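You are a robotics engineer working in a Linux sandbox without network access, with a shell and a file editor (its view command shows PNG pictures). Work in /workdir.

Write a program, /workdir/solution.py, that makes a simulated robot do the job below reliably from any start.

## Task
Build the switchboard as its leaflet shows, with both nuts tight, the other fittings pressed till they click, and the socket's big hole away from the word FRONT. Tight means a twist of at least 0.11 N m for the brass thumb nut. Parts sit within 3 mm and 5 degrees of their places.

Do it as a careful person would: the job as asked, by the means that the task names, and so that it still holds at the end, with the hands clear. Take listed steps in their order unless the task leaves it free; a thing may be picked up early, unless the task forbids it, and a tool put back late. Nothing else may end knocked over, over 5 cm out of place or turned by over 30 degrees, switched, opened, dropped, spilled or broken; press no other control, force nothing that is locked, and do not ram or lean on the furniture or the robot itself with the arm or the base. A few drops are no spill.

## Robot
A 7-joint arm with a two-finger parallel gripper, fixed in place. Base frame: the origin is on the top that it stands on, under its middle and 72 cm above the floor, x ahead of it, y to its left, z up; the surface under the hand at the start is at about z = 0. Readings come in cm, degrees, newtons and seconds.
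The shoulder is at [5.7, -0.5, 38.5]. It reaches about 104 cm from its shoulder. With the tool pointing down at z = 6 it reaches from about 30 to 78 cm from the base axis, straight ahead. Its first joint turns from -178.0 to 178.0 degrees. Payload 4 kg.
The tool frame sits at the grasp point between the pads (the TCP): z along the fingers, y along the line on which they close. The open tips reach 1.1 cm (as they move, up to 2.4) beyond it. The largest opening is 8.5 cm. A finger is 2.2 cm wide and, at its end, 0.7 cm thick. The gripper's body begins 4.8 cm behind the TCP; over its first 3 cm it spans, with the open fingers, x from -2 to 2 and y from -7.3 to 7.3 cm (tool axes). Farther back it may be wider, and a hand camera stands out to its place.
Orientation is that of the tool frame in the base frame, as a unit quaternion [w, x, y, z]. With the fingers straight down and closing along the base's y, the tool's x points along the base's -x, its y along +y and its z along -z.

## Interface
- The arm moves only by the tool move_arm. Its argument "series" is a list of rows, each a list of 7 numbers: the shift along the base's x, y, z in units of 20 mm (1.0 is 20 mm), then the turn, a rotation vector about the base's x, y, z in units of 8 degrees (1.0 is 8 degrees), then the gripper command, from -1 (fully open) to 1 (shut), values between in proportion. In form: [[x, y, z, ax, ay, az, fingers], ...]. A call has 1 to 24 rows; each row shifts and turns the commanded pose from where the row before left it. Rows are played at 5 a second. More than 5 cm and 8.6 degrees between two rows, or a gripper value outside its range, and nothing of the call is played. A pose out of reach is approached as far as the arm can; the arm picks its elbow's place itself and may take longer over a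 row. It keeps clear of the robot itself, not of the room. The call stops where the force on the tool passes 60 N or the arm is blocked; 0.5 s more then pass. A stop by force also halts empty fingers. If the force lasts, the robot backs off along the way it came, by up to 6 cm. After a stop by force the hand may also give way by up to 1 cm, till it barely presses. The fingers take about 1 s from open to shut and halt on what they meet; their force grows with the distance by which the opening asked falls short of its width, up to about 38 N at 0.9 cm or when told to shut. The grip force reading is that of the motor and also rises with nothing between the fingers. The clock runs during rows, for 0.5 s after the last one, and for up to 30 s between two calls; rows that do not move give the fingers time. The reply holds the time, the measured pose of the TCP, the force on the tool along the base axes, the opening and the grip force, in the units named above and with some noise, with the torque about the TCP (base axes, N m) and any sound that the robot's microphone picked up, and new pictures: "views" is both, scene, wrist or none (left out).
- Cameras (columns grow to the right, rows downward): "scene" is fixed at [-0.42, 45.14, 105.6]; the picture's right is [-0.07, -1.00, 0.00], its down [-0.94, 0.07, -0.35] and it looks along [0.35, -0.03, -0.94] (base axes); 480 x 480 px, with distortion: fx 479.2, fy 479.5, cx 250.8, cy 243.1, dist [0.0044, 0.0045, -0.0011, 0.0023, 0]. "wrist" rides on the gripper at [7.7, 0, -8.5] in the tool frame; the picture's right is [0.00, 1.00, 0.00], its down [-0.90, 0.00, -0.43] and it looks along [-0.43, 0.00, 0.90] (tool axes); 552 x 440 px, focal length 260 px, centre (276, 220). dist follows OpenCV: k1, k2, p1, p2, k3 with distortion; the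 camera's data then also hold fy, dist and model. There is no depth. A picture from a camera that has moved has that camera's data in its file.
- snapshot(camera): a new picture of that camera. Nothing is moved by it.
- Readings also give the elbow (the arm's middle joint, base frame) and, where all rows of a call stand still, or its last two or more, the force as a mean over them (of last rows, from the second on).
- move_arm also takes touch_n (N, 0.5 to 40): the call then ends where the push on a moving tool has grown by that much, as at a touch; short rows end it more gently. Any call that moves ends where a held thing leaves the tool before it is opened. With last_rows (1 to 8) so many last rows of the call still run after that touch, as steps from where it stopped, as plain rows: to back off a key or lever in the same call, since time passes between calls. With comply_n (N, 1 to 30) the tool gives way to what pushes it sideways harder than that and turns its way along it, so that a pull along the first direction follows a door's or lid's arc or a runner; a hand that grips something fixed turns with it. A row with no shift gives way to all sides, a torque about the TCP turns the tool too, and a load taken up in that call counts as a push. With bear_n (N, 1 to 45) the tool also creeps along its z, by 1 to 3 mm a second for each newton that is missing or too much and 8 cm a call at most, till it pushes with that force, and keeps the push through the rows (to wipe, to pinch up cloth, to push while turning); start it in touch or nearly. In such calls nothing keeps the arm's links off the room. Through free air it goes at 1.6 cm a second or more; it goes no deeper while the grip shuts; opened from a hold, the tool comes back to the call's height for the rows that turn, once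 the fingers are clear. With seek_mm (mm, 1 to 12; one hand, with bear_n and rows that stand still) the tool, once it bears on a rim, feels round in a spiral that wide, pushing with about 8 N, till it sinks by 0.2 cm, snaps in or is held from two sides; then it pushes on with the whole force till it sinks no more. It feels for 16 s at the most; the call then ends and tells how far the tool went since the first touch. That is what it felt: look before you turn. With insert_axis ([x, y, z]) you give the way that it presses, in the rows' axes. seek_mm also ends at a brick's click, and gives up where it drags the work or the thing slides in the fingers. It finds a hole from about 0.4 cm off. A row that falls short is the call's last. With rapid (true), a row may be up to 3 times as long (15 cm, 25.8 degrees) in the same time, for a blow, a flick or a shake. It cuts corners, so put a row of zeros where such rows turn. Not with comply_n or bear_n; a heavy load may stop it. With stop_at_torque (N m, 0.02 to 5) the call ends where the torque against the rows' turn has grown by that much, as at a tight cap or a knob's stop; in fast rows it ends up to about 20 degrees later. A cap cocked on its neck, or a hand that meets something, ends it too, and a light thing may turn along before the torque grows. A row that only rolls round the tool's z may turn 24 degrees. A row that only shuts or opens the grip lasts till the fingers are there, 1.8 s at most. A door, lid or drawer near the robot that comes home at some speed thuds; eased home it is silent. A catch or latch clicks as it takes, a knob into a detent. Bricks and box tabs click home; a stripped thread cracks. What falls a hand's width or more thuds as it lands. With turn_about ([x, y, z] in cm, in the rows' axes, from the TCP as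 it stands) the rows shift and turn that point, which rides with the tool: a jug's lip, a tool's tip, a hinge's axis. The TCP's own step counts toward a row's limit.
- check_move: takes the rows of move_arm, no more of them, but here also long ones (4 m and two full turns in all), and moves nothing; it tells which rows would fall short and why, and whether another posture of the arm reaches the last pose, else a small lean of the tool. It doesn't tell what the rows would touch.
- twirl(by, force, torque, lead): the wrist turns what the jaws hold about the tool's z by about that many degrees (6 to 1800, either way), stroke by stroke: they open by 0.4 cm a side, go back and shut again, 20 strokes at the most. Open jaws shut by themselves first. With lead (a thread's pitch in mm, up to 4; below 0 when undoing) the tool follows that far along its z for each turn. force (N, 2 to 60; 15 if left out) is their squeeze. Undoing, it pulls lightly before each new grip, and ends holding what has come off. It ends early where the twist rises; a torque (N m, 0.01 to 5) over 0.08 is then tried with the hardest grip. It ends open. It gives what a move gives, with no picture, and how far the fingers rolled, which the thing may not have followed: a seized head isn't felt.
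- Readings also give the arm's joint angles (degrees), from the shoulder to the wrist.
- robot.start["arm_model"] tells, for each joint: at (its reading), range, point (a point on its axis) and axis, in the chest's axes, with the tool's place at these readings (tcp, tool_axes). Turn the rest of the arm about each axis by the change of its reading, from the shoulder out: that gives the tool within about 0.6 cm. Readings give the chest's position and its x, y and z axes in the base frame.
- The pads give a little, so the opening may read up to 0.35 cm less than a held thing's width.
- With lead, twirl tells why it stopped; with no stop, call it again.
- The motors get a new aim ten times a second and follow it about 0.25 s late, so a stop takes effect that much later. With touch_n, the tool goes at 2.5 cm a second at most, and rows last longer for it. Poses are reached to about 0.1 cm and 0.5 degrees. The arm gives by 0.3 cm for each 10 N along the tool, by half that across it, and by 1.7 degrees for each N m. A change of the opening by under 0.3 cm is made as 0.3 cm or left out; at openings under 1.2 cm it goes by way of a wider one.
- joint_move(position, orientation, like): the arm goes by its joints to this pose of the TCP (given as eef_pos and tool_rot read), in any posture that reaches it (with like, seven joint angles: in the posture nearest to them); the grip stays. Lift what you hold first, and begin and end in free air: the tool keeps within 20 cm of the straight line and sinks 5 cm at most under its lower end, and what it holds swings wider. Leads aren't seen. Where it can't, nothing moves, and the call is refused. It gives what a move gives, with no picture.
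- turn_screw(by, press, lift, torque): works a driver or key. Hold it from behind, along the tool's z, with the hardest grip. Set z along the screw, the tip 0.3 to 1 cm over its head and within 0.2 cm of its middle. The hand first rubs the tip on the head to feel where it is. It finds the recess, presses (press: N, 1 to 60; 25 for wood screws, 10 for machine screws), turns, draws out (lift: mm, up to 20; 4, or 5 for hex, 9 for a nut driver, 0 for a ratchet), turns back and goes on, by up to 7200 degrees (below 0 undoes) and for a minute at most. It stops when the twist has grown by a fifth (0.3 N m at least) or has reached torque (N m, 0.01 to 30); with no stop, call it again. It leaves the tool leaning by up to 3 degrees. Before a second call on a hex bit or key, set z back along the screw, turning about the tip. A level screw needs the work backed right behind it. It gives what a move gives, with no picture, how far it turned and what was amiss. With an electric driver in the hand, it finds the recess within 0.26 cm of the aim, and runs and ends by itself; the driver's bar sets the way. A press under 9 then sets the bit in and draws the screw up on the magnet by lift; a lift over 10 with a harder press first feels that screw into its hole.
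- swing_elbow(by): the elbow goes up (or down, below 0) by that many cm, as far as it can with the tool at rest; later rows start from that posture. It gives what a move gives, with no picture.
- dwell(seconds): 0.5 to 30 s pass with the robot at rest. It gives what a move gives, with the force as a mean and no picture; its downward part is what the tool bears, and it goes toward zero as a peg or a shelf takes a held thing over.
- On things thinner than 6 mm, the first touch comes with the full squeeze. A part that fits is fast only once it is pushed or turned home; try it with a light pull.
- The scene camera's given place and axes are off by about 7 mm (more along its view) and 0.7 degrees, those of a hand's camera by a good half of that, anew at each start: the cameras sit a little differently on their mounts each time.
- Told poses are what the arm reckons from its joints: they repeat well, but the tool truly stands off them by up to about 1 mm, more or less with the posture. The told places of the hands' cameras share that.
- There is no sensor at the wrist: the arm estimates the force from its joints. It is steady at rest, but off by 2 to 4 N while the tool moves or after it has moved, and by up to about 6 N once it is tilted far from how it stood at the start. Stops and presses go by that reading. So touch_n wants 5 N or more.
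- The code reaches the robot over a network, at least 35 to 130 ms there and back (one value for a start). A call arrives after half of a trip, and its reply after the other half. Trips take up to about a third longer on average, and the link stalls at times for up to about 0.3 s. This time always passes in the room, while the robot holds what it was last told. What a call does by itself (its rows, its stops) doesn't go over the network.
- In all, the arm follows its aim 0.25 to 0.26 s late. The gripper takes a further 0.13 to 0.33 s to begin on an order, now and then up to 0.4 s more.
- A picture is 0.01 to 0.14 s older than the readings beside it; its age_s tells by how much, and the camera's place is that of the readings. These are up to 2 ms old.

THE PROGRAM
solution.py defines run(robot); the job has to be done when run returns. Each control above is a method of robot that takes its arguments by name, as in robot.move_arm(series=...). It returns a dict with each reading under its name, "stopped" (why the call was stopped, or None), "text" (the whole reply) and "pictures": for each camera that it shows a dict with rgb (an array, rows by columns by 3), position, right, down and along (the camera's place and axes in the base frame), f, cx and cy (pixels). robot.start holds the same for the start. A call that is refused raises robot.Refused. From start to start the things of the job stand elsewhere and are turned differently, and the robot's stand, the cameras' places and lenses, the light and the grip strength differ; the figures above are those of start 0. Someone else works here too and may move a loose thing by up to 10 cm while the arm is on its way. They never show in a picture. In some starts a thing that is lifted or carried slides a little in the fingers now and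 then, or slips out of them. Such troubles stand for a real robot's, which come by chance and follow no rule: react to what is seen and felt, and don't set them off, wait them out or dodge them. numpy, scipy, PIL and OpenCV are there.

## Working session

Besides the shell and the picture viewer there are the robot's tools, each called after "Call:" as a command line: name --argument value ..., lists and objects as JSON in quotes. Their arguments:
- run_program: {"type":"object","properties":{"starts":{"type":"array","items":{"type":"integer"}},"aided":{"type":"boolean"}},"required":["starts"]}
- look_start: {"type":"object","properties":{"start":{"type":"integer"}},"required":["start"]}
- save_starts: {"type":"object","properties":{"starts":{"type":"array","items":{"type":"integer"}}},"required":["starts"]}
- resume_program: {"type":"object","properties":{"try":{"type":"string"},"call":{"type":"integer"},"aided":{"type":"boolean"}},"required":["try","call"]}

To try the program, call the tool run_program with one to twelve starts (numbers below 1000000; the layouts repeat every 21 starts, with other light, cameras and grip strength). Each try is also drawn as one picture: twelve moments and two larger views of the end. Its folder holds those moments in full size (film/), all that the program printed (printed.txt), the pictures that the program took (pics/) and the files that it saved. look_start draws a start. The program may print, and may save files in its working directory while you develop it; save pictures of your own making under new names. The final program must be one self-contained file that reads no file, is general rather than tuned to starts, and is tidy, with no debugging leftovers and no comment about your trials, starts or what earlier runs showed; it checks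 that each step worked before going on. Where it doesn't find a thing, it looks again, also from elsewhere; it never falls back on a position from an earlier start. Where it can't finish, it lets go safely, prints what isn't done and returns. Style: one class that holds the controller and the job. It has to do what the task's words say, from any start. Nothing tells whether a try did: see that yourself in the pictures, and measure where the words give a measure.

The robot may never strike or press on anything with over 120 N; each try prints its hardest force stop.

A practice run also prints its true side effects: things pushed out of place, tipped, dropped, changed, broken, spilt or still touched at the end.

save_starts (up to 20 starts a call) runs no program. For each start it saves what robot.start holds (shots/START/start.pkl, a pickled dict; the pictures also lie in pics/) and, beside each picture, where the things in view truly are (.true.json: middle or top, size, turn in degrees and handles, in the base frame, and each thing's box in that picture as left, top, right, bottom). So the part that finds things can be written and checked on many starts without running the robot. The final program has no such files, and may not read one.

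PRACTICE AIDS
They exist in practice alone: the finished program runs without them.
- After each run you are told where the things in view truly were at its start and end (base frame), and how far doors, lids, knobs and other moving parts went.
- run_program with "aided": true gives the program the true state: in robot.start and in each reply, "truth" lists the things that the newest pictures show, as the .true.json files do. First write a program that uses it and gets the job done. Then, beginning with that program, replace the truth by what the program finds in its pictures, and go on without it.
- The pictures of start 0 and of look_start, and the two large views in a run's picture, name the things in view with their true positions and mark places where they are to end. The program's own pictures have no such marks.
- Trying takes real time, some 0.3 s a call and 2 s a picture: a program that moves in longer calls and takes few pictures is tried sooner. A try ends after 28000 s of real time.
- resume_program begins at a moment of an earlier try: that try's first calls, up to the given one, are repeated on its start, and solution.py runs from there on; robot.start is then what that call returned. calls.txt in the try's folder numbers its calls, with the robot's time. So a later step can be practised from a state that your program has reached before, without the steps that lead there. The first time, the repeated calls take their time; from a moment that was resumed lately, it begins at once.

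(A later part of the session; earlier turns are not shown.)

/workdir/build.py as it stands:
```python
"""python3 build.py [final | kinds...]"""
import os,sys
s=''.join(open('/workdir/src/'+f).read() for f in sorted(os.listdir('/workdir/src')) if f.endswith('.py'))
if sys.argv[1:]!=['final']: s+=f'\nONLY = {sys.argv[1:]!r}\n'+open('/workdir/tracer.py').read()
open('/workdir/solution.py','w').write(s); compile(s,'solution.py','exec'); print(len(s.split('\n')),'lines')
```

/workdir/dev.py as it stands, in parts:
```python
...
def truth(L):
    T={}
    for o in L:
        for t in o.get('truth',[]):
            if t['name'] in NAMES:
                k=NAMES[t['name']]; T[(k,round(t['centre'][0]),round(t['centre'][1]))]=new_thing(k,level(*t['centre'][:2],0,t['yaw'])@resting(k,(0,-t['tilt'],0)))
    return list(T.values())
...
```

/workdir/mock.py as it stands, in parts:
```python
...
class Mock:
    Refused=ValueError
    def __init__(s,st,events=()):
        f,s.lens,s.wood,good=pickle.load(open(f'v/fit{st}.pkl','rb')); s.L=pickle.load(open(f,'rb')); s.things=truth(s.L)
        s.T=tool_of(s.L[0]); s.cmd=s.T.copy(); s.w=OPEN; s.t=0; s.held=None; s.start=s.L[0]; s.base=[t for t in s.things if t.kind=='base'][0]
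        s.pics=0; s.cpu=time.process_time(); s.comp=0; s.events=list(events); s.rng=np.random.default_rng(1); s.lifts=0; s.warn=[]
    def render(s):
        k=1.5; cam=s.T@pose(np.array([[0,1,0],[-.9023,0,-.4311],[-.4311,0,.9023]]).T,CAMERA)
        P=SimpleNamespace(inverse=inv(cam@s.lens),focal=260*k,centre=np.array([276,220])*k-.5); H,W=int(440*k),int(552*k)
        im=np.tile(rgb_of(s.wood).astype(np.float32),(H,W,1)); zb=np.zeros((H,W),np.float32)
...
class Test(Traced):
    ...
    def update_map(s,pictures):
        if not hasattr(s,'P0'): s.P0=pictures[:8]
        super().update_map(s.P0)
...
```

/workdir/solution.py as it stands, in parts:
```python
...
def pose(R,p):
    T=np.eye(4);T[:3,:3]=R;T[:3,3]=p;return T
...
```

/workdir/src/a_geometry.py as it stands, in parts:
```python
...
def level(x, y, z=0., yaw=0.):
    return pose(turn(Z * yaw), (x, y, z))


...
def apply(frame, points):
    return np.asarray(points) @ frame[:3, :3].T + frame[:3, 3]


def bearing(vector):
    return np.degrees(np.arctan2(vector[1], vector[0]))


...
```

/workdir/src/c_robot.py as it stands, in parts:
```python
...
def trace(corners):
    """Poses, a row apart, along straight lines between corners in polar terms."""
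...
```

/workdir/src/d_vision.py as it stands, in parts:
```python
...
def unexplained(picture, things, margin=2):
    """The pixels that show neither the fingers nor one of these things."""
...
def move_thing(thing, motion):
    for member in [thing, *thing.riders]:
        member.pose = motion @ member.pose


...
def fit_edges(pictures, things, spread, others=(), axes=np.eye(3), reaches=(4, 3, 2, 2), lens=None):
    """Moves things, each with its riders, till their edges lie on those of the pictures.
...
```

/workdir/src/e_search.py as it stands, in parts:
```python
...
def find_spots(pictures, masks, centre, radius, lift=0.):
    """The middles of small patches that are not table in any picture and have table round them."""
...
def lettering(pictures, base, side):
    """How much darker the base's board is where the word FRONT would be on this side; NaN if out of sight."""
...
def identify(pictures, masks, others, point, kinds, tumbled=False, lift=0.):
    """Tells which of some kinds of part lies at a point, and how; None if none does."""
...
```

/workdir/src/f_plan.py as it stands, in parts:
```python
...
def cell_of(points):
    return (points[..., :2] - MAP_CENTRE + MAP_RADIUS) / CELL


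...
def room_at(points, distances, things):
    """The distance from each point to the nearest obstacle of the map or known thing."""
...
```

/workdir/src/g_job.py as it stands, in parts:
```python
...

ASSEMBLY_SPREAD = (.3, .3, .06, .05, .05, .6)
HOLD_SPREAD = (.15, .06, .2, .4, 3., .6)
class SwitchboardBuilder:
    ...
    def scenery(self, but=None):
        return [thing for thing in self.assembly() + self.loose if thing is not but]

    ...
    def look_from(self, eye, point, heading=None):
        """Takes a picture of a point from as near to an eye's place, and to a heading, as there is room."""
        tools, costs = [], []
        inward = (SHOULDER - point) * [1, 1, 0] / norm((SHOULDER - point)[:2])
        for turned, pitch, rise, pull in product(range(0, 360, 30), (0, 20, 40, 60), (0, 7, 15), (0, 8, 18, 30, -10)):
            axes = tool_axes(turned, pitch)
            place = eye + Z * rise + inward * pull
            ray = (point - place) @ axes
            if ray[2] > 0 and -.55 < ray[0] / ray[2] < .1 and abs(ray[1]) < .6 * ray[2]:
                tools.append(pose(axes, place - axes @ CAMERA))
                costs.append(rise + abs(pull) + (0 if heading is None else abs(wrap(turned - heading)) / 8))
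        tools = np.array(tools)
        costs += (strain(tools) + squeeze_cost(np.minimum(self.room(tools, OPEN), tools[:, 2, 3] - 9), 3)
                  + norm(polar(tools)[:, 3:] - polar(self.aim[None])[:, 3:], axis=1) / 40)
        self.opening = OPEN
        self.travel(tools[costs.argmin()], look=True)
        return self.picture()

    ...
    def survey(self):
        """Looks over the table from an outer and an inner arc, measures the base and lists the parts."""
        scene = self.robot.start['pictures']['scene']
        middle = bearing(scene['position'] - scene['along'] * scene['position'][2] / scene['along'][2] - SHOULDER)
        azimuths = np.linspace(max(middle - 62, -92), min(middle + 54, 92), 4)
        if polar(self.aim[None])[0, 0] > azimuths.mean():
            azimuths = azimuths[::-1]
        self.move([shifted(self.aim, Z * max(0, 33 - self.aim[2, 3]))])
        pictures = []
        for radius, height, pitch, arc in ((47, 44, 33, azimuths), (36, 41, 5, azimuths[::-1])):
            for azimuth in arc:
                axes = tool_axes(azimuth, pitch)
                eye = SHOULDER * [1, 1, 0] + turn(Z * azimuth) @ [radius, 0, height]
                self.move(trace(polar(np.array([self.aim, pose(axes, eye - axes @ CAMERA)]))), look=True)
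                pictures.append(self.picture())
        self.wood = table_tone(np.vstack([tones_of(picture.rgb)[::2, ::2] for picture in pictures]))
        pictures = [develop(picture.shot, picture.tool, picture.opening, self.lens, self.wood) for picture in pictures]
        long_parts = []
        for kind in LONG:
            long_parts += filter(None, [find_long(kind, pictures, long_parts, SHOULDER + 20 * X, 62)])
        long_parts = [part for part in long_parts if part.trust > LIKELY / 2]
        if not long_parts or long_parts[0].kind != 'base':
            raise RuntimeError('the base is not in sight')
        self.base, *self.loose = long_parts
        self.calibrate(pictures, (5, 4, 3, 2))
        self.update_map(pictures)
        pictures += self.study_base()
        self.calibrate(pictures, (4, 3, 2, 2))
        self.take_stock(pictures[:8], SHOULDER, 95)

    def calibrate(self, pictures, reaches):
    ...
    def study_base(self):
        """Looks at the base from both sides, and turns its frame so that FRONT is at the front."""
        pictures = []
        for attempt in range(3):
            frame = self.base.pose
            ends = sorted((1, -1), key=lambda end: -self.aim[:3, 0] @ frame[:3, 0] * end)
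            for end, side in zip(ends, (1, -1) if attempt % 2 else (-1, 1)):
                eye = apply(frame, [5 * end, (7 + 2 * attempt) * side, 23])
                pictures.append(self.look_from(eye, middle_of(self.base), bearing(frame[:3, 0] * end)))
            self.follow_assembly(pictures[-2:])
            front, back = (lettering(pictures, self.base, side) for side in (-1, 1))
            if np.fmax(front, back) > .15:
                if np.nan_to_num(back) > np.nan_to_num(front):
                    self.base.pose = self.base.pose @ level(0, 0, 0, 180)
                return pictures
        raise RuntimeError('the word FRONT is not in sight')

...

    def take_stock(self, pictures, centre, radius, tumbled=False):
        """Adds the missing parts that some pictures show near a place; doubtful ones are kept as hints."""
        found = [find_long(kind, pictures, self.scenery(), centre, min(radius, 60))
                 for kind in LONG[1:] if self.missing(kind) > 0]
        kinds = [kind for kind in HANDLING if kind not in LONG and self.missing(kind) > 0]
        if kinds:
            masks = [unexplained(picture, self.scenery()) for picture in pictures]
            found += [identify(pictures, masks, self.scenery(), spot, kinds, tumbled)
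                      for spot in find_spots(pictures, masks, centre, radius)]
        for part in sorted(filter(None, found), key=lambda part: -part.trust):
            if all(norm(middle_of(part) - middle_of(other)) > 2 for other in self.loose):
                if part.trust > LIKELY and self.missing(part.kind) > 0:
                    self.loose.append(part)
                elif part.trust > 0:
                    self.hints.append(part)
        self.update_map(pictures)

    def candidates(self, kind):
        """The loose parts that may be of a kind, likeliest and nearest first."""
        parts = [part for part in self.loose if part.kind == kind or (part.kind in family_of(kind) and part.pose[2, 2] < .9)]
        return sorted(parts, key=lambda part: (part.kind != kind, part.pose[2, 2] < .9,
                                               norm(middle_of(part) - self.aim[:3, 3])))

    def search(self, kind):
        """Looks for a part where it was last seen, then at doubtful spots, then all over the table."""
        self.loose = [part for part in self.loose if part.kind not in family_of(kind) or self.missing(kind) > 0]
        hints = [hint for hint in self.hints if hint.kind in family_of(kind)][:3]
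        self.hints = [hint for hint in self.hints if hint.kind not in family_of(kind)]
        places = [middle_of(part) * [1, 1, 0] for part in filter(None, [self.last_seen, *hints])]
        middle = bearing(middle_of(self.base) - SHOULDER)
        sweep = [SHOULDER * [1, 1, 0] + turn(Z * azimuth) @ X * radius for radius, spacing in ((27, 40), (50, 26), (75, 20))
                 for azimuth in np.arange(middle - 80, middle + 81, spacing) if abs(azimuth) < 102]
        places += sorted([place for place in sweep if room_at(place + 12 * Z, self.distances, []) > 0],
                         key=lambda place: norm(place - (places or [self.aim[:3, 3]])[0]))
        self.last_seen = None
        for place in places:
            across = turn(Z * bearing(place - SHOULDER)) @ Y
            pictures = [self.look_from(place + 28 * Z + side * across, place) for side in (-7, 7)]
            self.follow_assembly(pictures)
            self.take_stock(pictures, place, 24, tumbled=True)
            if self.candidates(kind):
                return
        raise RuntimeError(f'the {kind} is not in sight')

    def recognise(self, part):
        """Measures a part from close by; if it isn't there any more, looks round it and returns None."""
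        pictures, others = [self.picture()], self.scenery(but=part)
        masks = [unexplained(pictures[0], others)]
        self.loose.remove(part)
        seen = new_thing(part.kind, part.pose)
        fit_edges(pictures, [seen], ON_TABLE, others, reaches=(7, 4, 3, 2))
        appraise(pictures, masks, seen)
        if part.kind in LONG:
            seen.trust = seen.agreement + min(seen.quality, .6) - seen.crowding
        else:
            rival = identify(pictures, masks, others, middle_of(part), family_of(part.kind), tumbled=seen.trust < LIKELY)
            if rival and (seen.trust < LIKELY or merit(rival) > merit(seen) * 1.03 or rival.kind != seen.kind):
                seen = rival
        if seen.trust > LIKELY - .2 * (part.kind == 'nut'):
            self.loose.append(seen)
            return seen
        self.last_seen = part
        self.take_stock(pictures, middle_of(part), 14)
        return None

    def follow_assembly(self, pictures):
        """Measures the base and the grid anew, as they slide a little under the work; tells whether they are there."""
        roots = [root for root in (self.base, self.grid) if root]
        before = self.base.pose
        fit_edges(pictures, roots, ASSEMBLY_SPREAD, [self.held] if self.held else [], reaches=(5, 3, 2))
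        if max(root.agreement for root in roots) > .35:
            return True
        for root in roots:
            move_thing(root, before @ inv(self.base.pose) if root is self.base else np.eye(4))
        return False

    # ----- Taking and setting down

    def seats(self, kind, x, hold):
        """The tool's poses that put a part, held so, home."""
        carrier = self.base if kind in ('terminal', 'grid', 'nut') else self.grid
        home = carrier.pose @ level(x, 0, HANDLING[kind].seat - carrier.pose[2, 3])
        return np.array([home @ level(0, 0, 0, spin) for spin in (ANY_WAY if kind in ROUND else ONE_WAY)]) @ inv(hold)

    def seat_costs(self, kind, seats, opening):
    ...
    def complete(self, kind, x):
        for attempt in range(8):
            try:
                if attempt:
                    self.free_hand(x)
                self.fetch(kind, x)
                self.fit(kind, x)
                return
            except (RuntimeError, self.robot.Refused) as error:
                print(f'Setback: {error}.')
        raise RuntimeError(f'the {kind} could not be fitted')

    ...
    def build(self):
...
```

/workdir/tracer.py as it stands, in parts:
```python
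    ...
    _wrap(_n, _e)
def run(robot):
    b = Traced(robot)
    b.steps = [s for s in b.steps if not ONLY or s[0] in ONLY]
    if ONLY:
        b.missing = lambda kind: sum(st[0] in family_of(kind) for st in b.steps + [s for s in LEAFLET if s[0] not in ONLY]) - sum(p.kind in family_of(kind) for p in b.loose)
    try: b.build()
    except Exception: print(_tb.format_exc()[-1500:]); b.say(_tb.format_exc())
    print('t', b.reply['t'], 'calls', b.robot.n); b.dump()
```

```bash
cd /workdir && python3 - <<'E'
s=open('/workdir/src/g_job.py').read()
s=s.replace("tumbled=seen.trust < LIKELY)","bool(seen.trust < LIKELY))")
s=s.replace('''            masks = [unexplained(picture, self.scenery()) for picture in pictures]
            found += [identify(pictures, masks, self.scenery(), spot, kinds, tumbled)
                      for spot in find_spots(pictures, masks, centre, radius)]
''','''            self.update_map(pictures)
            masks = [unexplained(picture, self.scenery()) for picture in pictures]
            found += [identify(pictures, masks, self.scenery(), spot, kinds, tumbled)
                      for spot in find_spots(pictures, masks, centre, radius) if self.on_table(spot)]
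''')
s=s.replace('''    def take_stock(''','''    def on_table(self, point):
        """Whether bare table has been seen next to a point that the arm can get to."""
        column, row = np.rint(cell_of(point)).astype(int)
        return abs(bearing(point - SHOULDER)) < 110 and self.free[0, max(row - 9, 0):row + 10, max(column - 9, 0):column + 10].sum() > 40

    def take_stock(''')
s=s.replace("for place in sweep if room_at(place + 12 * Z, self.distances, []) > 0]","for place in sweep if self.on_table(place)]")
open('/workdir/src/g_job.py','w').write(s)
E
time python3 mock.py 1; tail -n +20 v/trace1.txt | head -90 | cut -c1-170
```

```text
Setback: The truth value of an array with more than one element is ambiguous. Use a.any() or a.all().
Setback: The truth value of an array with more than one element is ambiguous. Use a.any() or a.all().
Setback: The truth value of an array with more than one element is ambiguous. Use a.any() or a.all().
Setback: The truth value of an array with more than one element is ambiguous. Use a.any() or a.all().
Setback: The truth value of an array with more than one element is ambiguous. Use a.any() or a.all().
Setback: The truth value of an array with more than one element is ambiguous. Use a.any() or a.all().
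Setback: The truth value of an array with more than one element is ambiguous. Use a.any() or a.all().
Setback: The truth value of an array with more than one element is ambiguous. Use a.any() or a.all().
Stopped, as the rocker could not be fitted. Not fitted: rocker, rocker, rocker, regulator, indicator, socket, charger, cover, knob.
== 1 t 534 compute 23 calls 113 pics 29 lifts 5 [] ['rocker', 'rocker', 'rocker', 'regulator', 'indicator', 'socket', 'charger', 'cover', 'knob']
    hint nut[13.3  12.06  0.45] y-0.1 up1.00 ag0.36 tr0.23
===== ('terminal', 0) t=36.0
#13 t36 plan_grasp() -> grasp[ 60.  59.   3.  -0.  -0. -16.] fin1 p0 sk0 w5.4 c6 
#15 t52 travel() -> None P[35.1  50.84  9.74][ -0.  -0. -16.] q[0]
#15 t52 recognise() -> terminal[35.19 50.86  0.75] y133.6 up1.00 ag0.78 tr1.38 
#15 t52 plan_grasp() -> grasp[ 60.  59.   3.  -0.  -0. -17.] fin1 p0 sk0 w5.4 c1 
  #17 move_ {'touch_n': 10} z2.74 F w7.0 
#19 t59 take() -> True w5.4 [-0.    0.    2.74] rot[-0. -0. -0.]
#21 t63 travel() -> None P[31.15 30.08 10.94][ -0.  -0. -48.] q[0]
#21 t63 measure_hold(pic) -> True [ 0.01 -0.    2.66] rot[ 0.4  -0.04 -0.  ] terminal[31.17 30.09  9.03] y-88.0 up1.00 ag0.78 tr1.38
#21 t63 follow_assembly([1]) -> True base[31.18 30.05  3.75] y-88.2 up1.00 ag0.88 tr1.26
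  #23 move_ {'touch_n': 10} z5.36 F w5.4 
#24 t68 settle(P[31.15 30.04  5.36][ -0.  -0. -48.]) -> None err[ 0. -0.  0.][ 0. -0.  0.]
  #25 move_ {'touch_n': 7} z4.4 F w5.4 
#25 t70 insert() -> True left[ 0.   -0.    0.09]
  #26 move_ {'touch_n': 20} z4.4 F w5.4 heard: snap
#27 t72 push(20, 1.3946619435964502) -> P[31.15 30.04  4.4 ][ -0.  -0. -48.] 
#29 t75 press_home() -> True 
#29 t75 complete(terminal, 0) -> None 
===== ('grid', 0) t=74.6
#29 t75 plan_grasp() -> grasp[ 66.  30.   2.   0.   0. -75.] fin1 p0 sk0 w2.6 c3 
#31 t77 travel() -> None P[18.4  27.8   9.43][  0.   0. -75.] q[0]
#31 t77 recognise() -> grid[18.76 30.08  0.39] y-99.1 up1.00 ag0.95 tr1.52 
#31 t77 plan_grasp() -> grasp[ 66.  30.   2.   0.   0. -75.] fin1 p0 sk0 w2.6 c2 
  #33 move_ {'touch_n': 10} z2.47 F w4.19 
#35 t84 take() -> True w2.58 [ 0.   -2.35  2.49] rot[-0.  0. -0.]
#37 t87 travel() -> None P[31.25 27.71 11.09][ -0.  -0. -46.] q[0]
#37 t87 measure_hold(pic) -> True [-0.   -2.34  2.45] rot[-0.25 -0.21 -0.  ] grid[31.17 30.05  9.04] y-88.2 up1.00 ag0.95 tr1.52
#37 t87 follow_assembly([1]) -> True base[31.18 30.05  3.76] y-88.1 up1.00 ag0.88 tr1.26
#38 t88 settle(P[31.28 27.7  10.19][  0.   0. -45.]) -> None err[-0.01  0.01  0.  ][ 0.  0. -0.]
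  #39 move_ {'touch_n': 7} z8.12 F w2.58 
#39 t91 insert() -> True left[-0.01  0.01  0.08]
#41 t93 complete(grid, 0) -> None 
===== ('nut', -12.4) t=93.1
#41 t93 plan_grasp() -> grasp[ 75.  50.   3.  -0.  -0. -44.] fin1 p0 sk0 w2.1 c1 
#43 t97 travel() -> None P[19.03 47.8   9.55][ -0.  -0. -44.] q[0]
#43 t97 recognise() -> nut[19.09 47.76  0.45] y0.1 up1.00 ag0.80 tr1.39 
#43 t97 plan_grasp() -> grasp[ 75.  50.   3.  -0.  -0. -45.] fin1 p0 sk0 w2.1 c1 
  #45 move_ {'touch_n': 10} z2.55 F w3.68 
#47 t103 take() -> True w2.04 [-0.    0.    2.55] rot[ 0. -0. -0.]
#49 t106 travel() -> None P[30.77 42.45 11.05][ -0.  -0. -28.] q[0]
#49 t106 measure_hold(pic) -> True [0.02 0.   2.46] rot[-0.36  0.01 -0.  ] nut[30.79 42.46  9.04] y-148.1 up1.00 ag0.80 tr1.39
#49 t106 follow_assembly([1]) -> True base[31.19 30.07  3.83] y-88.0 up1.00 ag0.81 tr1.26 grid[31.18 30.    6.  ] y-88.0 up1.00 ag0.90 tr1.52
#50 t108 settle(P[30.75 42.46 10.2 ][  0.   0. -28.]) -> None err[ 0.    0.01 -0.  ][-0.  0. -0.]
  #51 move_ {'touch_n': 7} z9.4 F w2.04 
#51 t109 insert() -> True left[0.   0.01 0.1 ]
#53 t112 settle(P[30.76 42.47  9.57][  0.   0. -28.]) -> None err[ 0.  0. -0.][-0.  0. -0.]
  #54 twirl {} z9.12 F w2.98 
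#56 t275 tighten(P[30.75 42.46  9.3 ][  0.   0. -28.]) -> True 
#56 t275 complete(nut, -12.4) -> None 
===== ('nut', 12.4) t=275.4
#58 t280 travel() -> None P[19.29 12.77 17.38][ -10.   17. -150.] q[0]
#60 t283 travel() -> None P[10.33 27.99 17.38][ -10.   18. -151.] q[0]
#60 t283 follow_assembly([2]) -> True base[31.12 30.02  3.79] y-88.0 up1.00 ag0.83 tr1.26 grid[31.2  30.03  6.  ] y-88.1 up1.00 ag0.90 tr1.52
#60 t283 take_stock([2], [13.3  12.06  0.  ], 24) -> None 
    cover[40.78 29.95  0.64] y89.9 up1.00 ag0.74 tr1.23
    knob[31.43 77.39  0.75] y-1.1 up1.00 ag0.60 tr1.18
    socket[28.19 60.31  1.78] y-176.4 up1.00 ag0.59 tr1.15
    indicator[44.21 10.17  1.13] y-65.9 up0.05 ag0.64 tr1.15
    rocker[13.99 62.23  1.13] y-48.9 up0.05 ag0.56 tr1.11
    rocker[23.44  6.36  1.13] y-154.2 up0.05 ag0.56 tr1.11
    rocker[26.14 50.66  1.12] y134.8 up0.05 ag0.55 tr1.11
    charger[17.04 70.98  1.13] y172.4 up0.05 ag0.53 tr1.07
    regulator[44.54 68.59  2.34] y-177.2 up1.00 ag0.47 tr1.03
    nut[13.34 12.06  0.45] y0.2 up1.00 ag0.63 tr1.21
    hint rocker[ 22.37 -43.05   1.91] y93.2 up1.00 ag0.28 tr0.42
#60 t283 search(nut) -> None 
#60 t283 plan_grasp() -> grasp[59. 27.  3. -0. 24.  1.] fin0 p-24 sk0 w2.1 c113 
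#63 t292 travel() -> None P[15.03 15.01  9.19][-0. 24.  1.] q[0]
#63 t292 recognise() -> nut[13.41 12.05  0.45] y0.7 up1.00 ag0.74 tr1.33 
#63 t292 plan_grasp() -> grasp[60. 27.  3. -0. 24.  1.] fin0 p-24 sk0 w2.1 c108 
  #65 move_ {'touch_n': 10} z2.79 F w3.68 
#67 t299 take() -> True w2.04 [0.63 0.   2.77] rot[-23.3   0.   -0. ]
#67 t299 plan_set_down(12.4) -> P[16.36 28.74  2.79][-3. 24.  7.] 
#69 t301 travel() -> None P[16.35 28.74  5.29][-3. 24.  7.] q[0]
  #70 move_ {'touch_n': 7} z2.79 F w2.04 
#72 t305 plan_grasp() -> grasp[70. 30.  3. -0.  0. 10.] fin1 p0 sk0 w2.1 c1 
#74 t308 travel() -> None P[16.26 28.19  9.55][ 0. -0. 10.] q[0]
#74 t308 recognise() -> nut[16.29 28.18  0.45] y-99.8 up1.00 ag0.79 tr1.39 
#74 t308 plan_grasp() -> grasp[70. 30.  3.  0. -0. 10.] fin1 p0 sk0 w2.1 c0 
  #76 move_ {'touch_n': 10} z2.55 F w3.68 
#78 t315 take() -> True w2.06 [-0.   -0.    2.55] rot[ 0. -0. -0.]
#80 t319 travel() -> None P[31.56 17.64 11.05][-0. -0. -3.] q[0]
#80 t319 measure_hold(pic) -> True [0.02 0.01 2.46] rot[-0.38 -0.01 -0.  ] nut[31.58 17.64  9.04] y-148.0 up1.00 ag0.79 tr1.39
#80 t319 follow_assembly([1]) -> True base[31.21 30.    3.82] y-88.2 up1.00 ag0.79 tr1.26 grid[31.2  30.03  6.01] y-88.0 up1.00 ag0.87 tr1.52
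#81 t320 settle(P[31.6  17.62 10.22][-0.  0. -3.]) -> None err[-0.01  0.    0.  ][ 0. -0. -0.]
  #82 move_ {'touch_n': 7} z9.41 F w2.06 
#82 t322 insert() -> True left[-0.01  0.    0.09]
#84 t324 settle(P[31.6  17.61  9.58][ 0.  0. -3.]) -> None err[ 0. -0.  0.][ 0. -0.  0.]
  #85 twirl {} z9.13 F w2.98 
real	0m33.269s
user	0m28.821s
sys	0m0.880s
```

```bash
cd /workdir && python3 - <<'E'
s=open('/workdir/src/g_job.py').read()
s=s.replace("self.loose.remove(part)","self.forget(part)")
s=s.replace('''    def candidates(''','''    def forget(self, part):
        self.loose = [other for other in self.loose if other is not part]

    def candidates(''')
open('/workdir/src/g_job.py','w').write(s)
s=open('/workdir/mock.py').read()
s=s.replace("Refused=ValueError","Refused=ZeroDivisionError")
open('/workdir/mock.py','w').write(s)
E
(python3 mock.py 1 42 7 12 > v/o1.txt 2>&1 & python3 mock.py 9 16 17 10 > v/o2.txt 2>&1; wait); cat v/o1.txt v/o2.txt | cut -c1-250
```

```text
The switchboard is built.
== 1 t 912 compute 46 calls 325 pics 50 lifts 23 [] []
The switchboard is built.
== 42 t 857 compute 39 calls 292 pics 44 lifts 21 [] []
The switchboard is built.
== 7 t 860 compute 32 calls 295 pics 44 lifts 21 [] []
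Stopped, as the word FRONT is not in sight. Not fitted: terminal, grid, nut, nut, rocker, rocker, rocker, regulator, indicator, socket, charger, cover, knob.
== 12 t 61 compute 5 calls 25 pics 14 lifts 0 [] ['terminal', 'nut', 'nut', 'rocker', 'rocker', 'rocker', 'regulator', 'indicator', 'socket', 'charger', 'cover', 'knob']
The switchboard is built.
== 9 t 849 compute 36 calls 286 pics 44 lifts 20 [] []
The switchboard is built.
== 16 t 886 compute 40 calls 308 pics 45 lifts 22 [] []
The switchboard is built.
== 17 t 826 compute 34 calls 273 pics 42 lifts 19 [] []
Setback: the charger does not go in.
Setback: the charger does not go in.
Setback: the charger does not go in.
Setback: the charger does not go in.
Setback: the charger does not go in.
Setback: the charger does not go in.
Setback: the charger does not go in.
Setback: the charger does not go in.
Stopped, as the charger could not be fitted. Not fitted: charger, cover, knob.
== 10 t 1120 compute 39 calls 495 pics 71 lifts 26 [] ['charger', 'cover', 'knob']
```

```bash
cd /workdir && head -12 v/trace12.txt | cut -c1-170; grep -A42 "===== ('charger" v/trace10.txt | cut -c1-230; python3 - <<'E'
from dev import *
ims=[]
for st in (1,42,7,9,16,10):
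    F=pickle.load(open(f'v/free{st}.pkl','rb')); h=HEIGHTS[(F==0).sum(0)]
    im=cv2.applyColorMap(np.clip(np.sqrt(h)*40,0,255).astype(np.uint8),cv2.COLORMAP_JET)
    for t in truth(pickle.load(open(pickle.load(open(f'v/fit{st}.pkl','rb'))[0],'rb'))):
        cv2.polylines(im,[cv2.convexHull(cell_of(apply(t.pose,t.shape.corners)).round().astype(np.int32))],True,(255,255,255))
    ims.append(cv2.resize(im[40:,80:320].transpose(1,0,2)[::-1,::-1],None,fx=1.5,fy=1.5,interpolation=cv2.INTER_NEAREST))
cv2.imwrite('v/a.png',np.vstack([np.hstack(ims[:3]),np.hstack(ims[3:])]))
E
```

```text
#9 t23 calibrate([8], (5, 4, 3, 2)) -> None [-0.11  0.08  0.03] [ 0.03 -0.23  0.14]
#11 t31 travel() -> None P[37.28  1.36 14.5 ][ 0.  0. 88.] q[0]
#14 t38 travel() -> None P[33.46  7.9  14.53][  -0.   -0. -106.] q[0]
#14 t38 follow_assembly([2]) -> True base[30.5   3.7   3.74] y92.0 up1.00 ag0.87 tr1.01
#16 t40 travel() -> None P[31.59  7.6  14.55][  -0.   -0. -107.] q[0]
#18 t46 travel() -> None P[35.49  2.36 14.52][ 0. -0. 55.] q[0]
#18 t46 follow_assembly([2]) -> True base[30.51  3.69  3.74] y92.0 up1.00 ag0.86 tr1.01
#20 t48 travel() -> None P[37.49  2.41 14.53][ 0. -0. 56.] q[0]
#22 t53 travel() -> None P[29.59  7.52 14.55][  -0.   -0. -108.] q[0]
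#22 t53 follow_assembly([2]) -> True base[30.51  3.69  3.74] y92.0 up1.00 ag0.87 tr1.01
  #23 move_ {'touch_n': 25} z20.55 F w8.53 
#25 t61 travel() -> None P[46.02 12.75 28.  ][-0. -0.  0.] q[0]
===== ('charger', 9.4) t=761.6
#242 t762 plan_grasp() -> grasp[ 64.  34.   3.   8. -41.  12.] fin0 p42 sk0 w4.5 c117 
#244 t765 travel() -> None P[25.13 45.94  7.75][ 10. -41.  13.] q[0]
#244 t765 recognise() -> charger[26.8  52.48  1.13] y-104.7 up0.05 ag0.82 tr1.41 
#244 t765 plan_grasp() -> grasp[ 64.  34.   2.   8. -41.  12.] fin0 p42 sk0 w4.5 c115 
  #246 move_ {'touch_n': 10} z2.49 F w6.1 
#248 t772 take() -> True w4.5 [1.81 0.   3.59] rot[-40.52  -0.    -0.  ]
#248 t772 plan_set_down(9.4) -> P[17.75 34.13  3.81][-14.  43.  18.] 
#250 t776 travel() -> None P[17.75 34.13  6.31][-14.  43.  18.] q[0]
  #251 move_ {'touch_n': 7} z3.83 F w4.5 
#253 t780 plan_grasp() -> grasp[70. 35.  5.  0. -0. 30.] fin1 p0 sk0 w4.5 c3 
#255 t784 travel() -> None P[18.01 32.65 11.64][ 0.  0. 30.] q[0]
#255 t784 recognise() -> charger[17.96 32.91  1.8 ] y-80.0 up1.00 ag0.77 tr1.37 
#255 t784 plan_grasp() -> grasp[70. 35.  5. -0.  0. 30.] fin1 p0 sk0 w4.5 c2 
  #257 move_ {'touch_n': 10} z4.65 F w6.1 
#259 t791 take() -> True w4.48 [0.25 0.   4.65] rot[-0. -0. -0.]
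#261 t795 travel() -> None P[31.92 15.58 14.13][ 0. -0. 61.] q[0]
#261 t795 measure_hold(pic) -> True [0.3  0.01 4.57] rot[ 0.29  0.04 -0.  ] charger[31.92 15.9  11.36] y-87.9 up1.00 ag0.77 tr1.37
#261 t795 follow_assembly([1]) -> True base[31.59 25.34  3.79] y-88.0 up1.00 ag0.77 tr1.09 grid[31.58 25.19  6.19] y-88.0 up1.00 ag0.84 tr1.51
#262 t796 settle(P[31.91 15.47 11.3 ][ 0. -0. 61.]) -> None err[-0.  0. -0.][-0.  0.  0.]
  #263 move_ {'touch_n': 7} z11.05 F w4.48 
  #264 move_ {'seek_mm': 3} z11.05 F w4.48 
#265 t800 insert() -> False left[-0.   0.   5.4]
#267 t802 travel() -> None P[31.91 15.47 14.05][ 0. -0. 61.] q[0]
#267 t802 measure_hold(pic) -> True [0.31 0.01 4.54] rot[ 0.35  0.08 -0.  ] charger[31.91 15.81 11.31] y-87.9 up1.00 ag0.77 tr1.37
#267 t802 follow_assembly([1]) -> True base[31.58 25.38  3.8 ] y-88.0 up1.00 ag0.76 tr1.09 grid[31.58 25.19  6.2 ] y-88.0 up1.00 ag0.85 tr1.51
#268 t804 settle(P[31.91 15.45 11.28][ 0. -0. 61.]) -> None err[0. 0. 0.][-0.  0.  0.]
  #269 move_ {'touch_n': 7} z11.06 F w4.48 
  #270 move_ {'seek_mm': 3} z11.06 F w4.48 
#271 t808 insert() -> False left[0.   0.   5.43]
#273 t810 travel() -> None P[31.91 15.45 14.02][ 0. -0. 61.] q[0]
#273 t810 measure_hold(pic) -> True [0.32 0.01 4.54] rot[ 0.38  0.11 -0.  ] charger[31.91 15.8  11.28] y-87.9 up1.00 ag0.77 tr1.37
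#273 t810 follow_assembly([1]) -> True base[31.58 25.39  3.8 ] y-88.0 up1.00 ag0.75 tr1.09 grid[31.58 25.19  6.19] y-88.0 up1.00 ag0.85 tr1.51
#274 t811 settle(P[31.91 15.45 11.27][ 0. -0. 61.]) -> None err[-0.  0. -0.][-0. -0.  0.]
  #275 move_ {'touch_n': 7} z11.06 F w4.48 
  #276 move_ {'seek_mm': 3} z11.06 F w4.48 
#277 t815 insert() -> False left[-0.    0.    5.44]
  #278 move_ {'touch_n': 25} z17.16 F w4.48 
#278 t817 plan_set_down(9.4) -> P[16.42 27.88  4.54][ 0. -0. 51.] 
#280 t820 travel() -> None P[16.42 27.88  7.03][ 0. -0. 51.] q[0]
  #281 move_ {'touch_n': 7} z4.66 F w4.48 
#283 t824 plan_grasp() -> grasp[70. 30.  5. -0.  0. 50.] fin1 p0 sk0 w4.5 c2 
#285 t826 travel() -> None P[16.38 27.97 11.64][ 0.  0. 50.] q[0]
```

View /workdir/v/a.png

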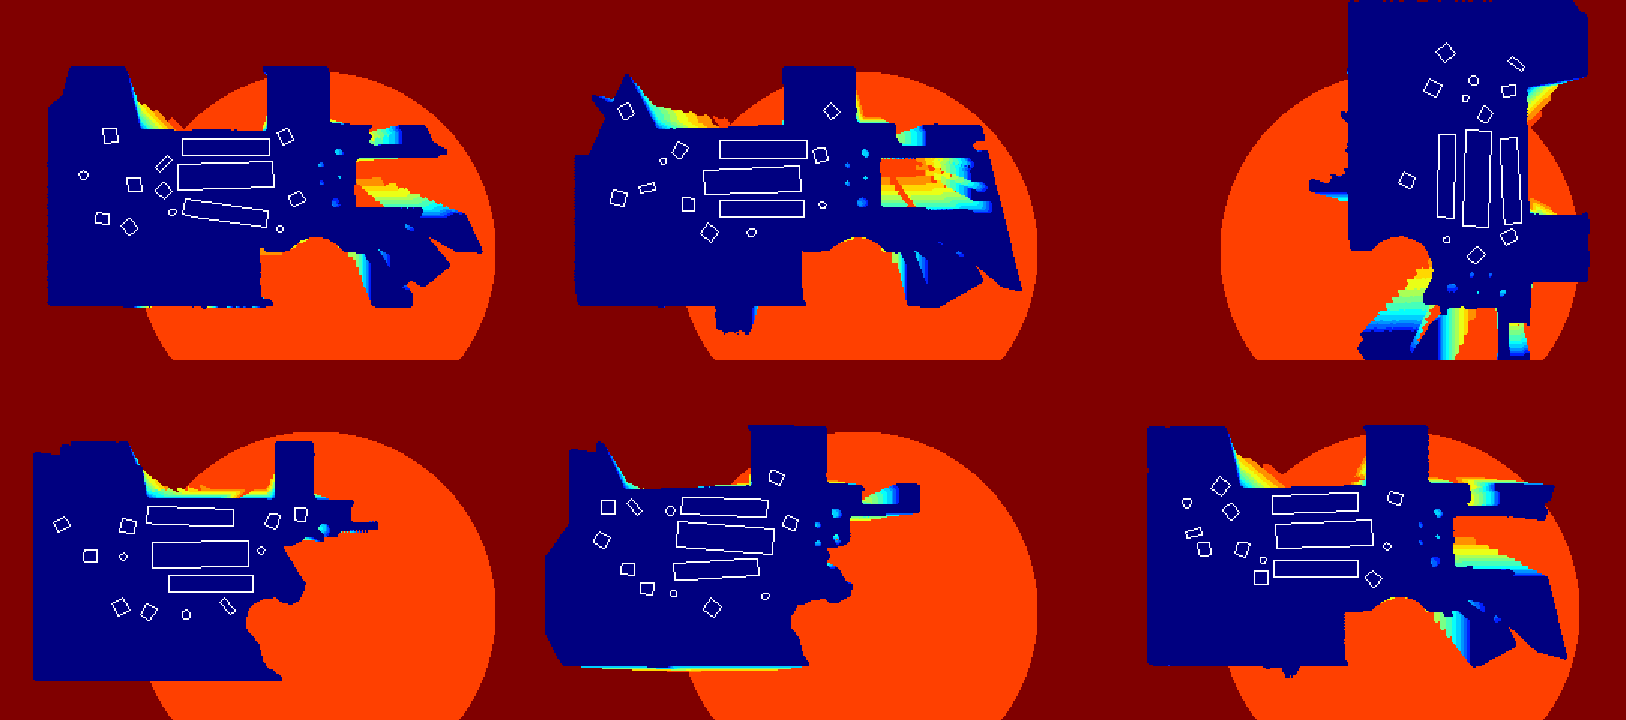

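```bash
cd /workdir && python3 - <<'E'
s=open('/workdir/src/g_job.py').read()
s=s.replace('''            front, back = (lettering(pictures, self.base, side) for side in (-1, 1))
            if np.fmax(front, back) > .15:
                if np.nan_to_num(back) > np.nan_to_num(front):
''','''            front, back = np.nan_to_num([lettering(pictures, self.base, side) for side in (-1, 1)], nan=.17)
            if abs(front - back) > .1:
                if back > front:
''')
a=s.index("        roots = [root for root in (self.base, self.grid) if root]\n        before"); b=s.index("    # ----- Taking and setting down")
s=s[:a]+'''        roots = [root for root in (self.base, self.grid) if root]
        before = [root.pose for root in roots]
        fit_edges(pictures, roots, ASSEMBLY_SPREAD, [self.held] if self.held else [], reaches=(5, 3, 2))
        there = max(root.agreement for root in roots) > .35
        for root, old in zip(roots, before):
            new = level(*root.pose[:2, 3], RIM * (root is self.grid), bearing(root.pose[:3, 0])) if there else old
            move_thing(root, new @ inv(root.pose))
        return there

'''+s[b:]
s=s.replace("costs.append(rise + abs(pull) +","costs.append(rise + 1.5 * abs(pull) +")
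s=s.replace("for attempt in range(8):","for attempt in range(ATTEMPTS):").replace("ASSEMBLY_SPREAD = (","ATTEMPTS = 8\nASSEMBLY_SPREAD = (")
open('/workdir/src/g_job.py','w').write(s)
s=open('/workdir/tracer.py').read()
s=s.replace("def run(robot):\n","ATTEMPTS = 3\ndef run(robot):\n")
open('/workdir/tracer.py','w').write(s)
E
(python3 mock.py 12  > v/o1.txt 2>&1 & python3 mock.py 10 > v/o2.txt 2>&1; wait); cat v/o1.txt v/o2.txt | cut -c1-250; python3 build.py
```

```text
The switchboard is built.
== 12 t 887 compute 40 calls 293 pics 43 lifts 20 [] []
Setback: the socket does not go in.
Setback: the charger does not go in.
Setback: the charger does not go in.
Setback: the charger does not go in.
Setback: the charger does not go in.
Setback: the charger does not go in.
Setback: the charger does not go in.
Setback: the charger does not go in.
Setback: the charger does not go in.
Stopped, as the charger could not be fitted. Not fitted: charger, cover, knob.
== 10 t 1173 compute 47 calls 527 pics 76 lifts 27 [] ['charger', 'cover', 'knob']
1653 lines
```

Call:
run_program --starts '[0,1,7,12]' --aided true

```text
start 0: the program ran to its end; ended at 924 s after 269 calls; force stops 0; side effects: none; picture: runs/019_start0/film.png
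truly, at the start (base frame, cm): switchboard base middle [29.6, 35.3, 3.7], turned -88.0 degrees; grid frame middle [20.1, 32.2, 0.4], turned -90.0 degrees; terminal block middle [27.1, 70.2, 0.8], turned -75.0 degrees; brass thumb nut middle [36.0, 64.8, 0.5], turned -4.0 degrees; brass thumb nut middle [21.4, 11.8, 0.5], turned -52.0 degrees; rocker module middle [21.6, 56.6, 1.1], turned -92.0 degrees; rocker module middle [52.7, 77.3, 1.1], turned -58.0 degrees; rocker module middle [38.2, 12.5, 1.1], turned -80.0 degrees; fan regulator module middle [12.4, 49.5, 2.3], turned 51.0 degrees; red indicator module middle [52.8, 8.8, 1.1], turned 133.0 degrees; socket module middle [23.9, 79.8, 1.8], turned 77.0 degrees; black charger module middle [39.7, 59.4, 1.1], turned 55.0 degrees; cover plate middle [40.1, 31.5, 0.7], turned -90.0 degrees; regulator knob middle [12.2, 35.5, 0.8], turned -139.0 degrees; arcade stick leaflet middle [58.1, -20.5, 13.3], turned -90.0 degrees; ball top middle [38.8, -2.2, 1.6], turned -90.0 degrees
truly, at the end (base frame, cm): switchboard base middle [29.6, 35.3, 3.7], turned -89.0 degrees; grid frame middle [29.6, 35.3, 6.0], turned -88.0 degrees; terminal block middle [29.6, 35.3, 2.4], turned -89.0 degrees; brass thumb nut middle [29.9, 22.9, 6.8], turned -14.0 degrees; brass thumb nut middle [29.3, 47.7, 6.8], turned -51.0 degrees; rocker module middle [29.5, 42.4, 6.2], turned -88.0 degrees; rocker module middle [29.5, 40.0, 6.2], turned -88.0 degrees; rocker module middle [29.4, 44.7, 6.2], turned 92.0 degrees; fan regulator module middle [13.2, 50.4, 2.3], turned 42.0 degrees; red indicator module middle [52.8, 8.8, 1.1], turned 133.0 degrees; socket module middle [23.9, 79.8, 1.8], turned 77.0 degrees; black charger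 module middle [39.7, 59.4, 1.1], turned 55.0 degrees; cover plate middle [40.1, 31.5, 0.7], turned -90.0 degrees; regulator knob middle [12.2, 35.5, 0.8], turned -139.0 degrees; switchboard leaflet middle [57.0, 45.8, 13.3], turned -88.0 degrees; steel thumb nut middle [34.8, 3.5, 0.5], turned -90.0 degrees
Setback: the regulator slipped out of the fingers.
Setback: the regulator is not in sight.
Setback: the arm was stopped on its way.
Stopped, as the regulator could not be fitted. Not fitted: regulator, indicator, socket, charger, cover, knob.
t 924.4 calls 269

start 1: the program ran to its end; ended at 354 s after 93 calls; force stops 0; side effects: none; picture: runs/019_start1/film.png
truly, at the start (base frame, cm): switchboard base middle [31.2, 30.1, 3.7], turned -88.0 degrees; grid frame middle [18.8, 30.1, 0.4], turned -99.0 degrees; terminal block middle [35.2, 50.9, 0.8], turned -46.0 degrees; brass thumb nut middle [19.1, 47.8, 0.5], turned 103.0 degrees; brass thumb nut middle [13.4, 12.1, 0.5], turned -64.0 degrees; rocker module middle [14.1, 62.2, 1.1], turned 131.0 degrees; rocker module middle [26.2, 50.7, 1.1], turned -45.0 degrees; rocker module middle [23.5, 6.4, 1.1], turned 26.0 degrees; fan regulator module middle [44.6, 68.6, 2.3], turned 3.0 degrees; red indicator module middle [44.3, 10.2, 1.1], turned 114.0 degrees; socket module middle [28.2, 60.4, 1.8], turned -177.0 degrees; black charger module middle [17.1, 71.0, 1.1], turned -7.0 degrees; cover plate middle [40.8, 30.0, 0.7], turned -90.0 degrees; regulator knob middle [31.4, 77.4, 0.8], turned -52.0 degrees
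truly, at the end (base frame, cm): switchboard base middle [31.2, 30.2, 3.7], turned -88.0 degrees; grid frame middle [31.2, 30.2, 6.0], turned -88.0 degrees; terminal block middle [31.2, 30.2, 2.4], turned -88.0 degrees; brass thumb nut middle [30.7, 42.5, 6.8], turned 78.0 degrees; brass thumb nut middle [13.4, 12.1, 0.5], turned -64.0 degrees; rocker module middle [14.1, 62.2, 1.1], turned 131.0 degrees; rocker module middle [26.2, 50.7, 1.1], turned -45.0 degrees; fan regulator module middle [44.6, 68.6, 2.3], turned 3.0 degrees; red indicator module middle [44.3, 10.2, 1.1], turned 114.0 degrees; socket module middle [28.2, 60.4, 1.8], turned -177.0 degrees; black charger module middle [17.1, 71.0, 1.1], turned -7.0 degrees; cover plate middle [40.8, 30.0, 0.7], turned -90.0 degrees; regulator knob middle [31.4, 77.4, 0.8], turned -52.0 degrees
Setback: it found no way there; nothing moved.
Setback: it found no way there; nothing moved.
Setback: it found no way there; nothing moved.
Stopped, as the nut could not be fitted. Not fitted: nut, rocker, rocker, rocker, regulator, indicator, socket, charger, cover, knob.
t 354.1 calls 90

start 7: the program ran to its end; ended at 705 s after 190 calls; force stops 0; side effects: none; picture: runs/019_start7/film.png
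truly, at the start (base frame, cm): switchboard base middle [30.2, -25.7, 3.7], turned 178.0 degrees; grid frame middle [31.2, -15.5, 0.4], turned 179.0 degrees; terminal block middle [68.6, -38.9, 0.8], turned 50.0 degrees; brass thumb nut middle [57.1, -21.8, 0.5], turned 88.0 degrees; brass thumb nut middle [9.8, -15.5, 0.5], turned 153.0 degrees; rocker module middle [29.8, -2.5, 1.1], turned -25.0 degrees; rocker module middle [51.5, -28.5, 1.1], turned -122.0 degrees; rocker module middle [10.8, -36.4, 1.1], turned -156.0 degrees; fan regulator module middle [72.3, -15.2, 2.3], turned -52.0 degrees; red indicator module middle [4.6, -25.5, 1.1], turned -132.0 degrees; socket module middle [60.5, -11.0, 1.8], turned 62.0 degrees; black charger module middle [59.6, -36.3, 1.1], turned -173.0 degrees; cover plate middle [29.5, -36.9, 0.7], turned -177.0 degrees; regulator knob middle [62.9, -24.6, 0.8], turned -153.0 degrees; switchboard leaflet middle [39.3, -52.1, 13.3], turned -180.0 degrees
truly, at the end (base frame, cm): switchboard base middle [30.2, -25.6, 3.7], turned 178.0 degrees; grid frame middle [30.3, -25.7, 6.0], turned 178.0 degrees; terminal block middle [30.2, -25.6, 2.4], turned -2.0 degrees; brass thumb nut middle [17.9, -25.2, 6.8], turned 26.0 degrees; brass thumb nut middle [42.6, -26.1, 6.8], turned -165.0 degrees; rocker module middle [37.3, -25.9, 6.2], turned 178.0 degrees; rocker module middle [51.6, -28.3, 1.1], turned -119.0 degrees; rocker module middle [39.7, -26.0, 6.2], turned 178.0 degrees; fan regulator module middle [72.3, -15.2, 2.3], turned -52.0 degrees; red indicator module middle [4.6, -25.5, 1.1], turned -132.0 degrees; socket module middle [60.5, -11.0, 1.8], turned 62.0 degrees; black charger module middle [59.6, -36.3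, 1.1], turned -173.0 degrees; cover plate middle [29.5, -36.9, 0.7], turned -177.0 degrees; regulator knob middle [62.9, -24.6, 0.8], turned -153.0 degrees; switchboard leaflet middle [39.3, -52.1, 13.3], turned -180.0 degrees
Setback: the rocker slipped out of the fingers.
Setback: a pose is out of reach.
Setback: a pose is out of reach.
Setback: a pose is out of reach.
Stopped, as the rocker could not be fitted. Not fitted: rocker, regulator, indicator, socket, charger, cover, knob.
t 705.0 calls 190

start 12: the program ran to its end; ended at 600 s after 136 calls; force stops 0; side effects: sw rocker2 is still touched; picture: runs/019_start12/film.png
truly, at the start (base frame, cm): switchboard base middle [30.5, 3.7, 3.7], turned -88.0 degrees; grid frame middle [20.5, 6.1, 0.4], turned -94.0 degrees; terminal block middle [17.5, 28.2, 0.8], turned 5.0 degrees; brass thumb nut middle [30.5, 24.4, 0.5], turned -90.0 degrees; brass thumb nut middle [16.8, -15.3, 0.5], turned -99.0 degrees; rocker module middle [19.9, 35.5, 1.1], turned -63.0 degrees; rocker module middle [35.4, 47.7, 1.1], turned 108.0 degrees; rocker module middle [39.6, -17.6, 1.1], turned -158.0 degrees; fan regulator module middle [8.3, 34.9, 2.3], turned -111.0 degrees; red indicator module middle [20.5, -22.1, 1.1], turned 83.0 degrees; socket module middle [51.0, 39.3, 1.8], turned 127.0 degrees; black charger module middle [45.7, 50.3, 1.1], turned 111.0 degrees; cover plate middle [40.2, 6.9, 0.7], turned -89.0 degrees; regulator knob middle [25.2, 23.9, 0.8], turned -62.0 degrees; switchboard leaflet middle [56.3, 5.9, 13.3], turned -92.0 degrees
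truly, at the end (base frame, cm): switchboard base middle [30.8, 3.7, 3.7], turned -87.0 degrees; grid frame middle [30.9, 3.7, 6.0], turned -87.0 degrees; terminal block middle [30.8, 3.7, 2.4], turned -87.0 degrees; brass thumb nut middle [30.2, 16.1, 6.8], turned -103.0 degrees; brass thumb nut middle [31.4, -8.7, 6.8], turned -89.0 degrees; rocker module middle [19.9, 35.5, 1.1], turned -63.0 degrees; rocker module middle [35.4, 47.7, 1.1], turned 108.0 degrees; rocker module middle [14.3, -37.6, 43.3], turned 108.0 degrees; fan regulator module middle [8.3, 34.9, 2.3], turned -111.0 degrees; red indicator module middle [20.5, -22.1, 1.1], turned 83.0 degrees; socket module middle [51.0, 39.3, 1.8], turned 127.0 degrees; black charger module middle [45.7, 50.3, 1.1], turned 111.0 degrees; cover plate middle [40.2, 6.9, 0.7], turned -89.0 degrees; regulator knob middle [25.2, 23.9, 0.8], turned -62.0 degrees
Setback: it found no way there; nothing moved.
Setback: it found no way there; nothing moved.
Setback: it found no way there; nothing moved.
Stopped, as the rocker could not be fitted. Not fitted: rocker, rocker, rocker, regulator, indicator, socket, charger, cover, knob.
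The hand could not be parked: it found no way there; nothing moved.
t 599.5 calls 132
```

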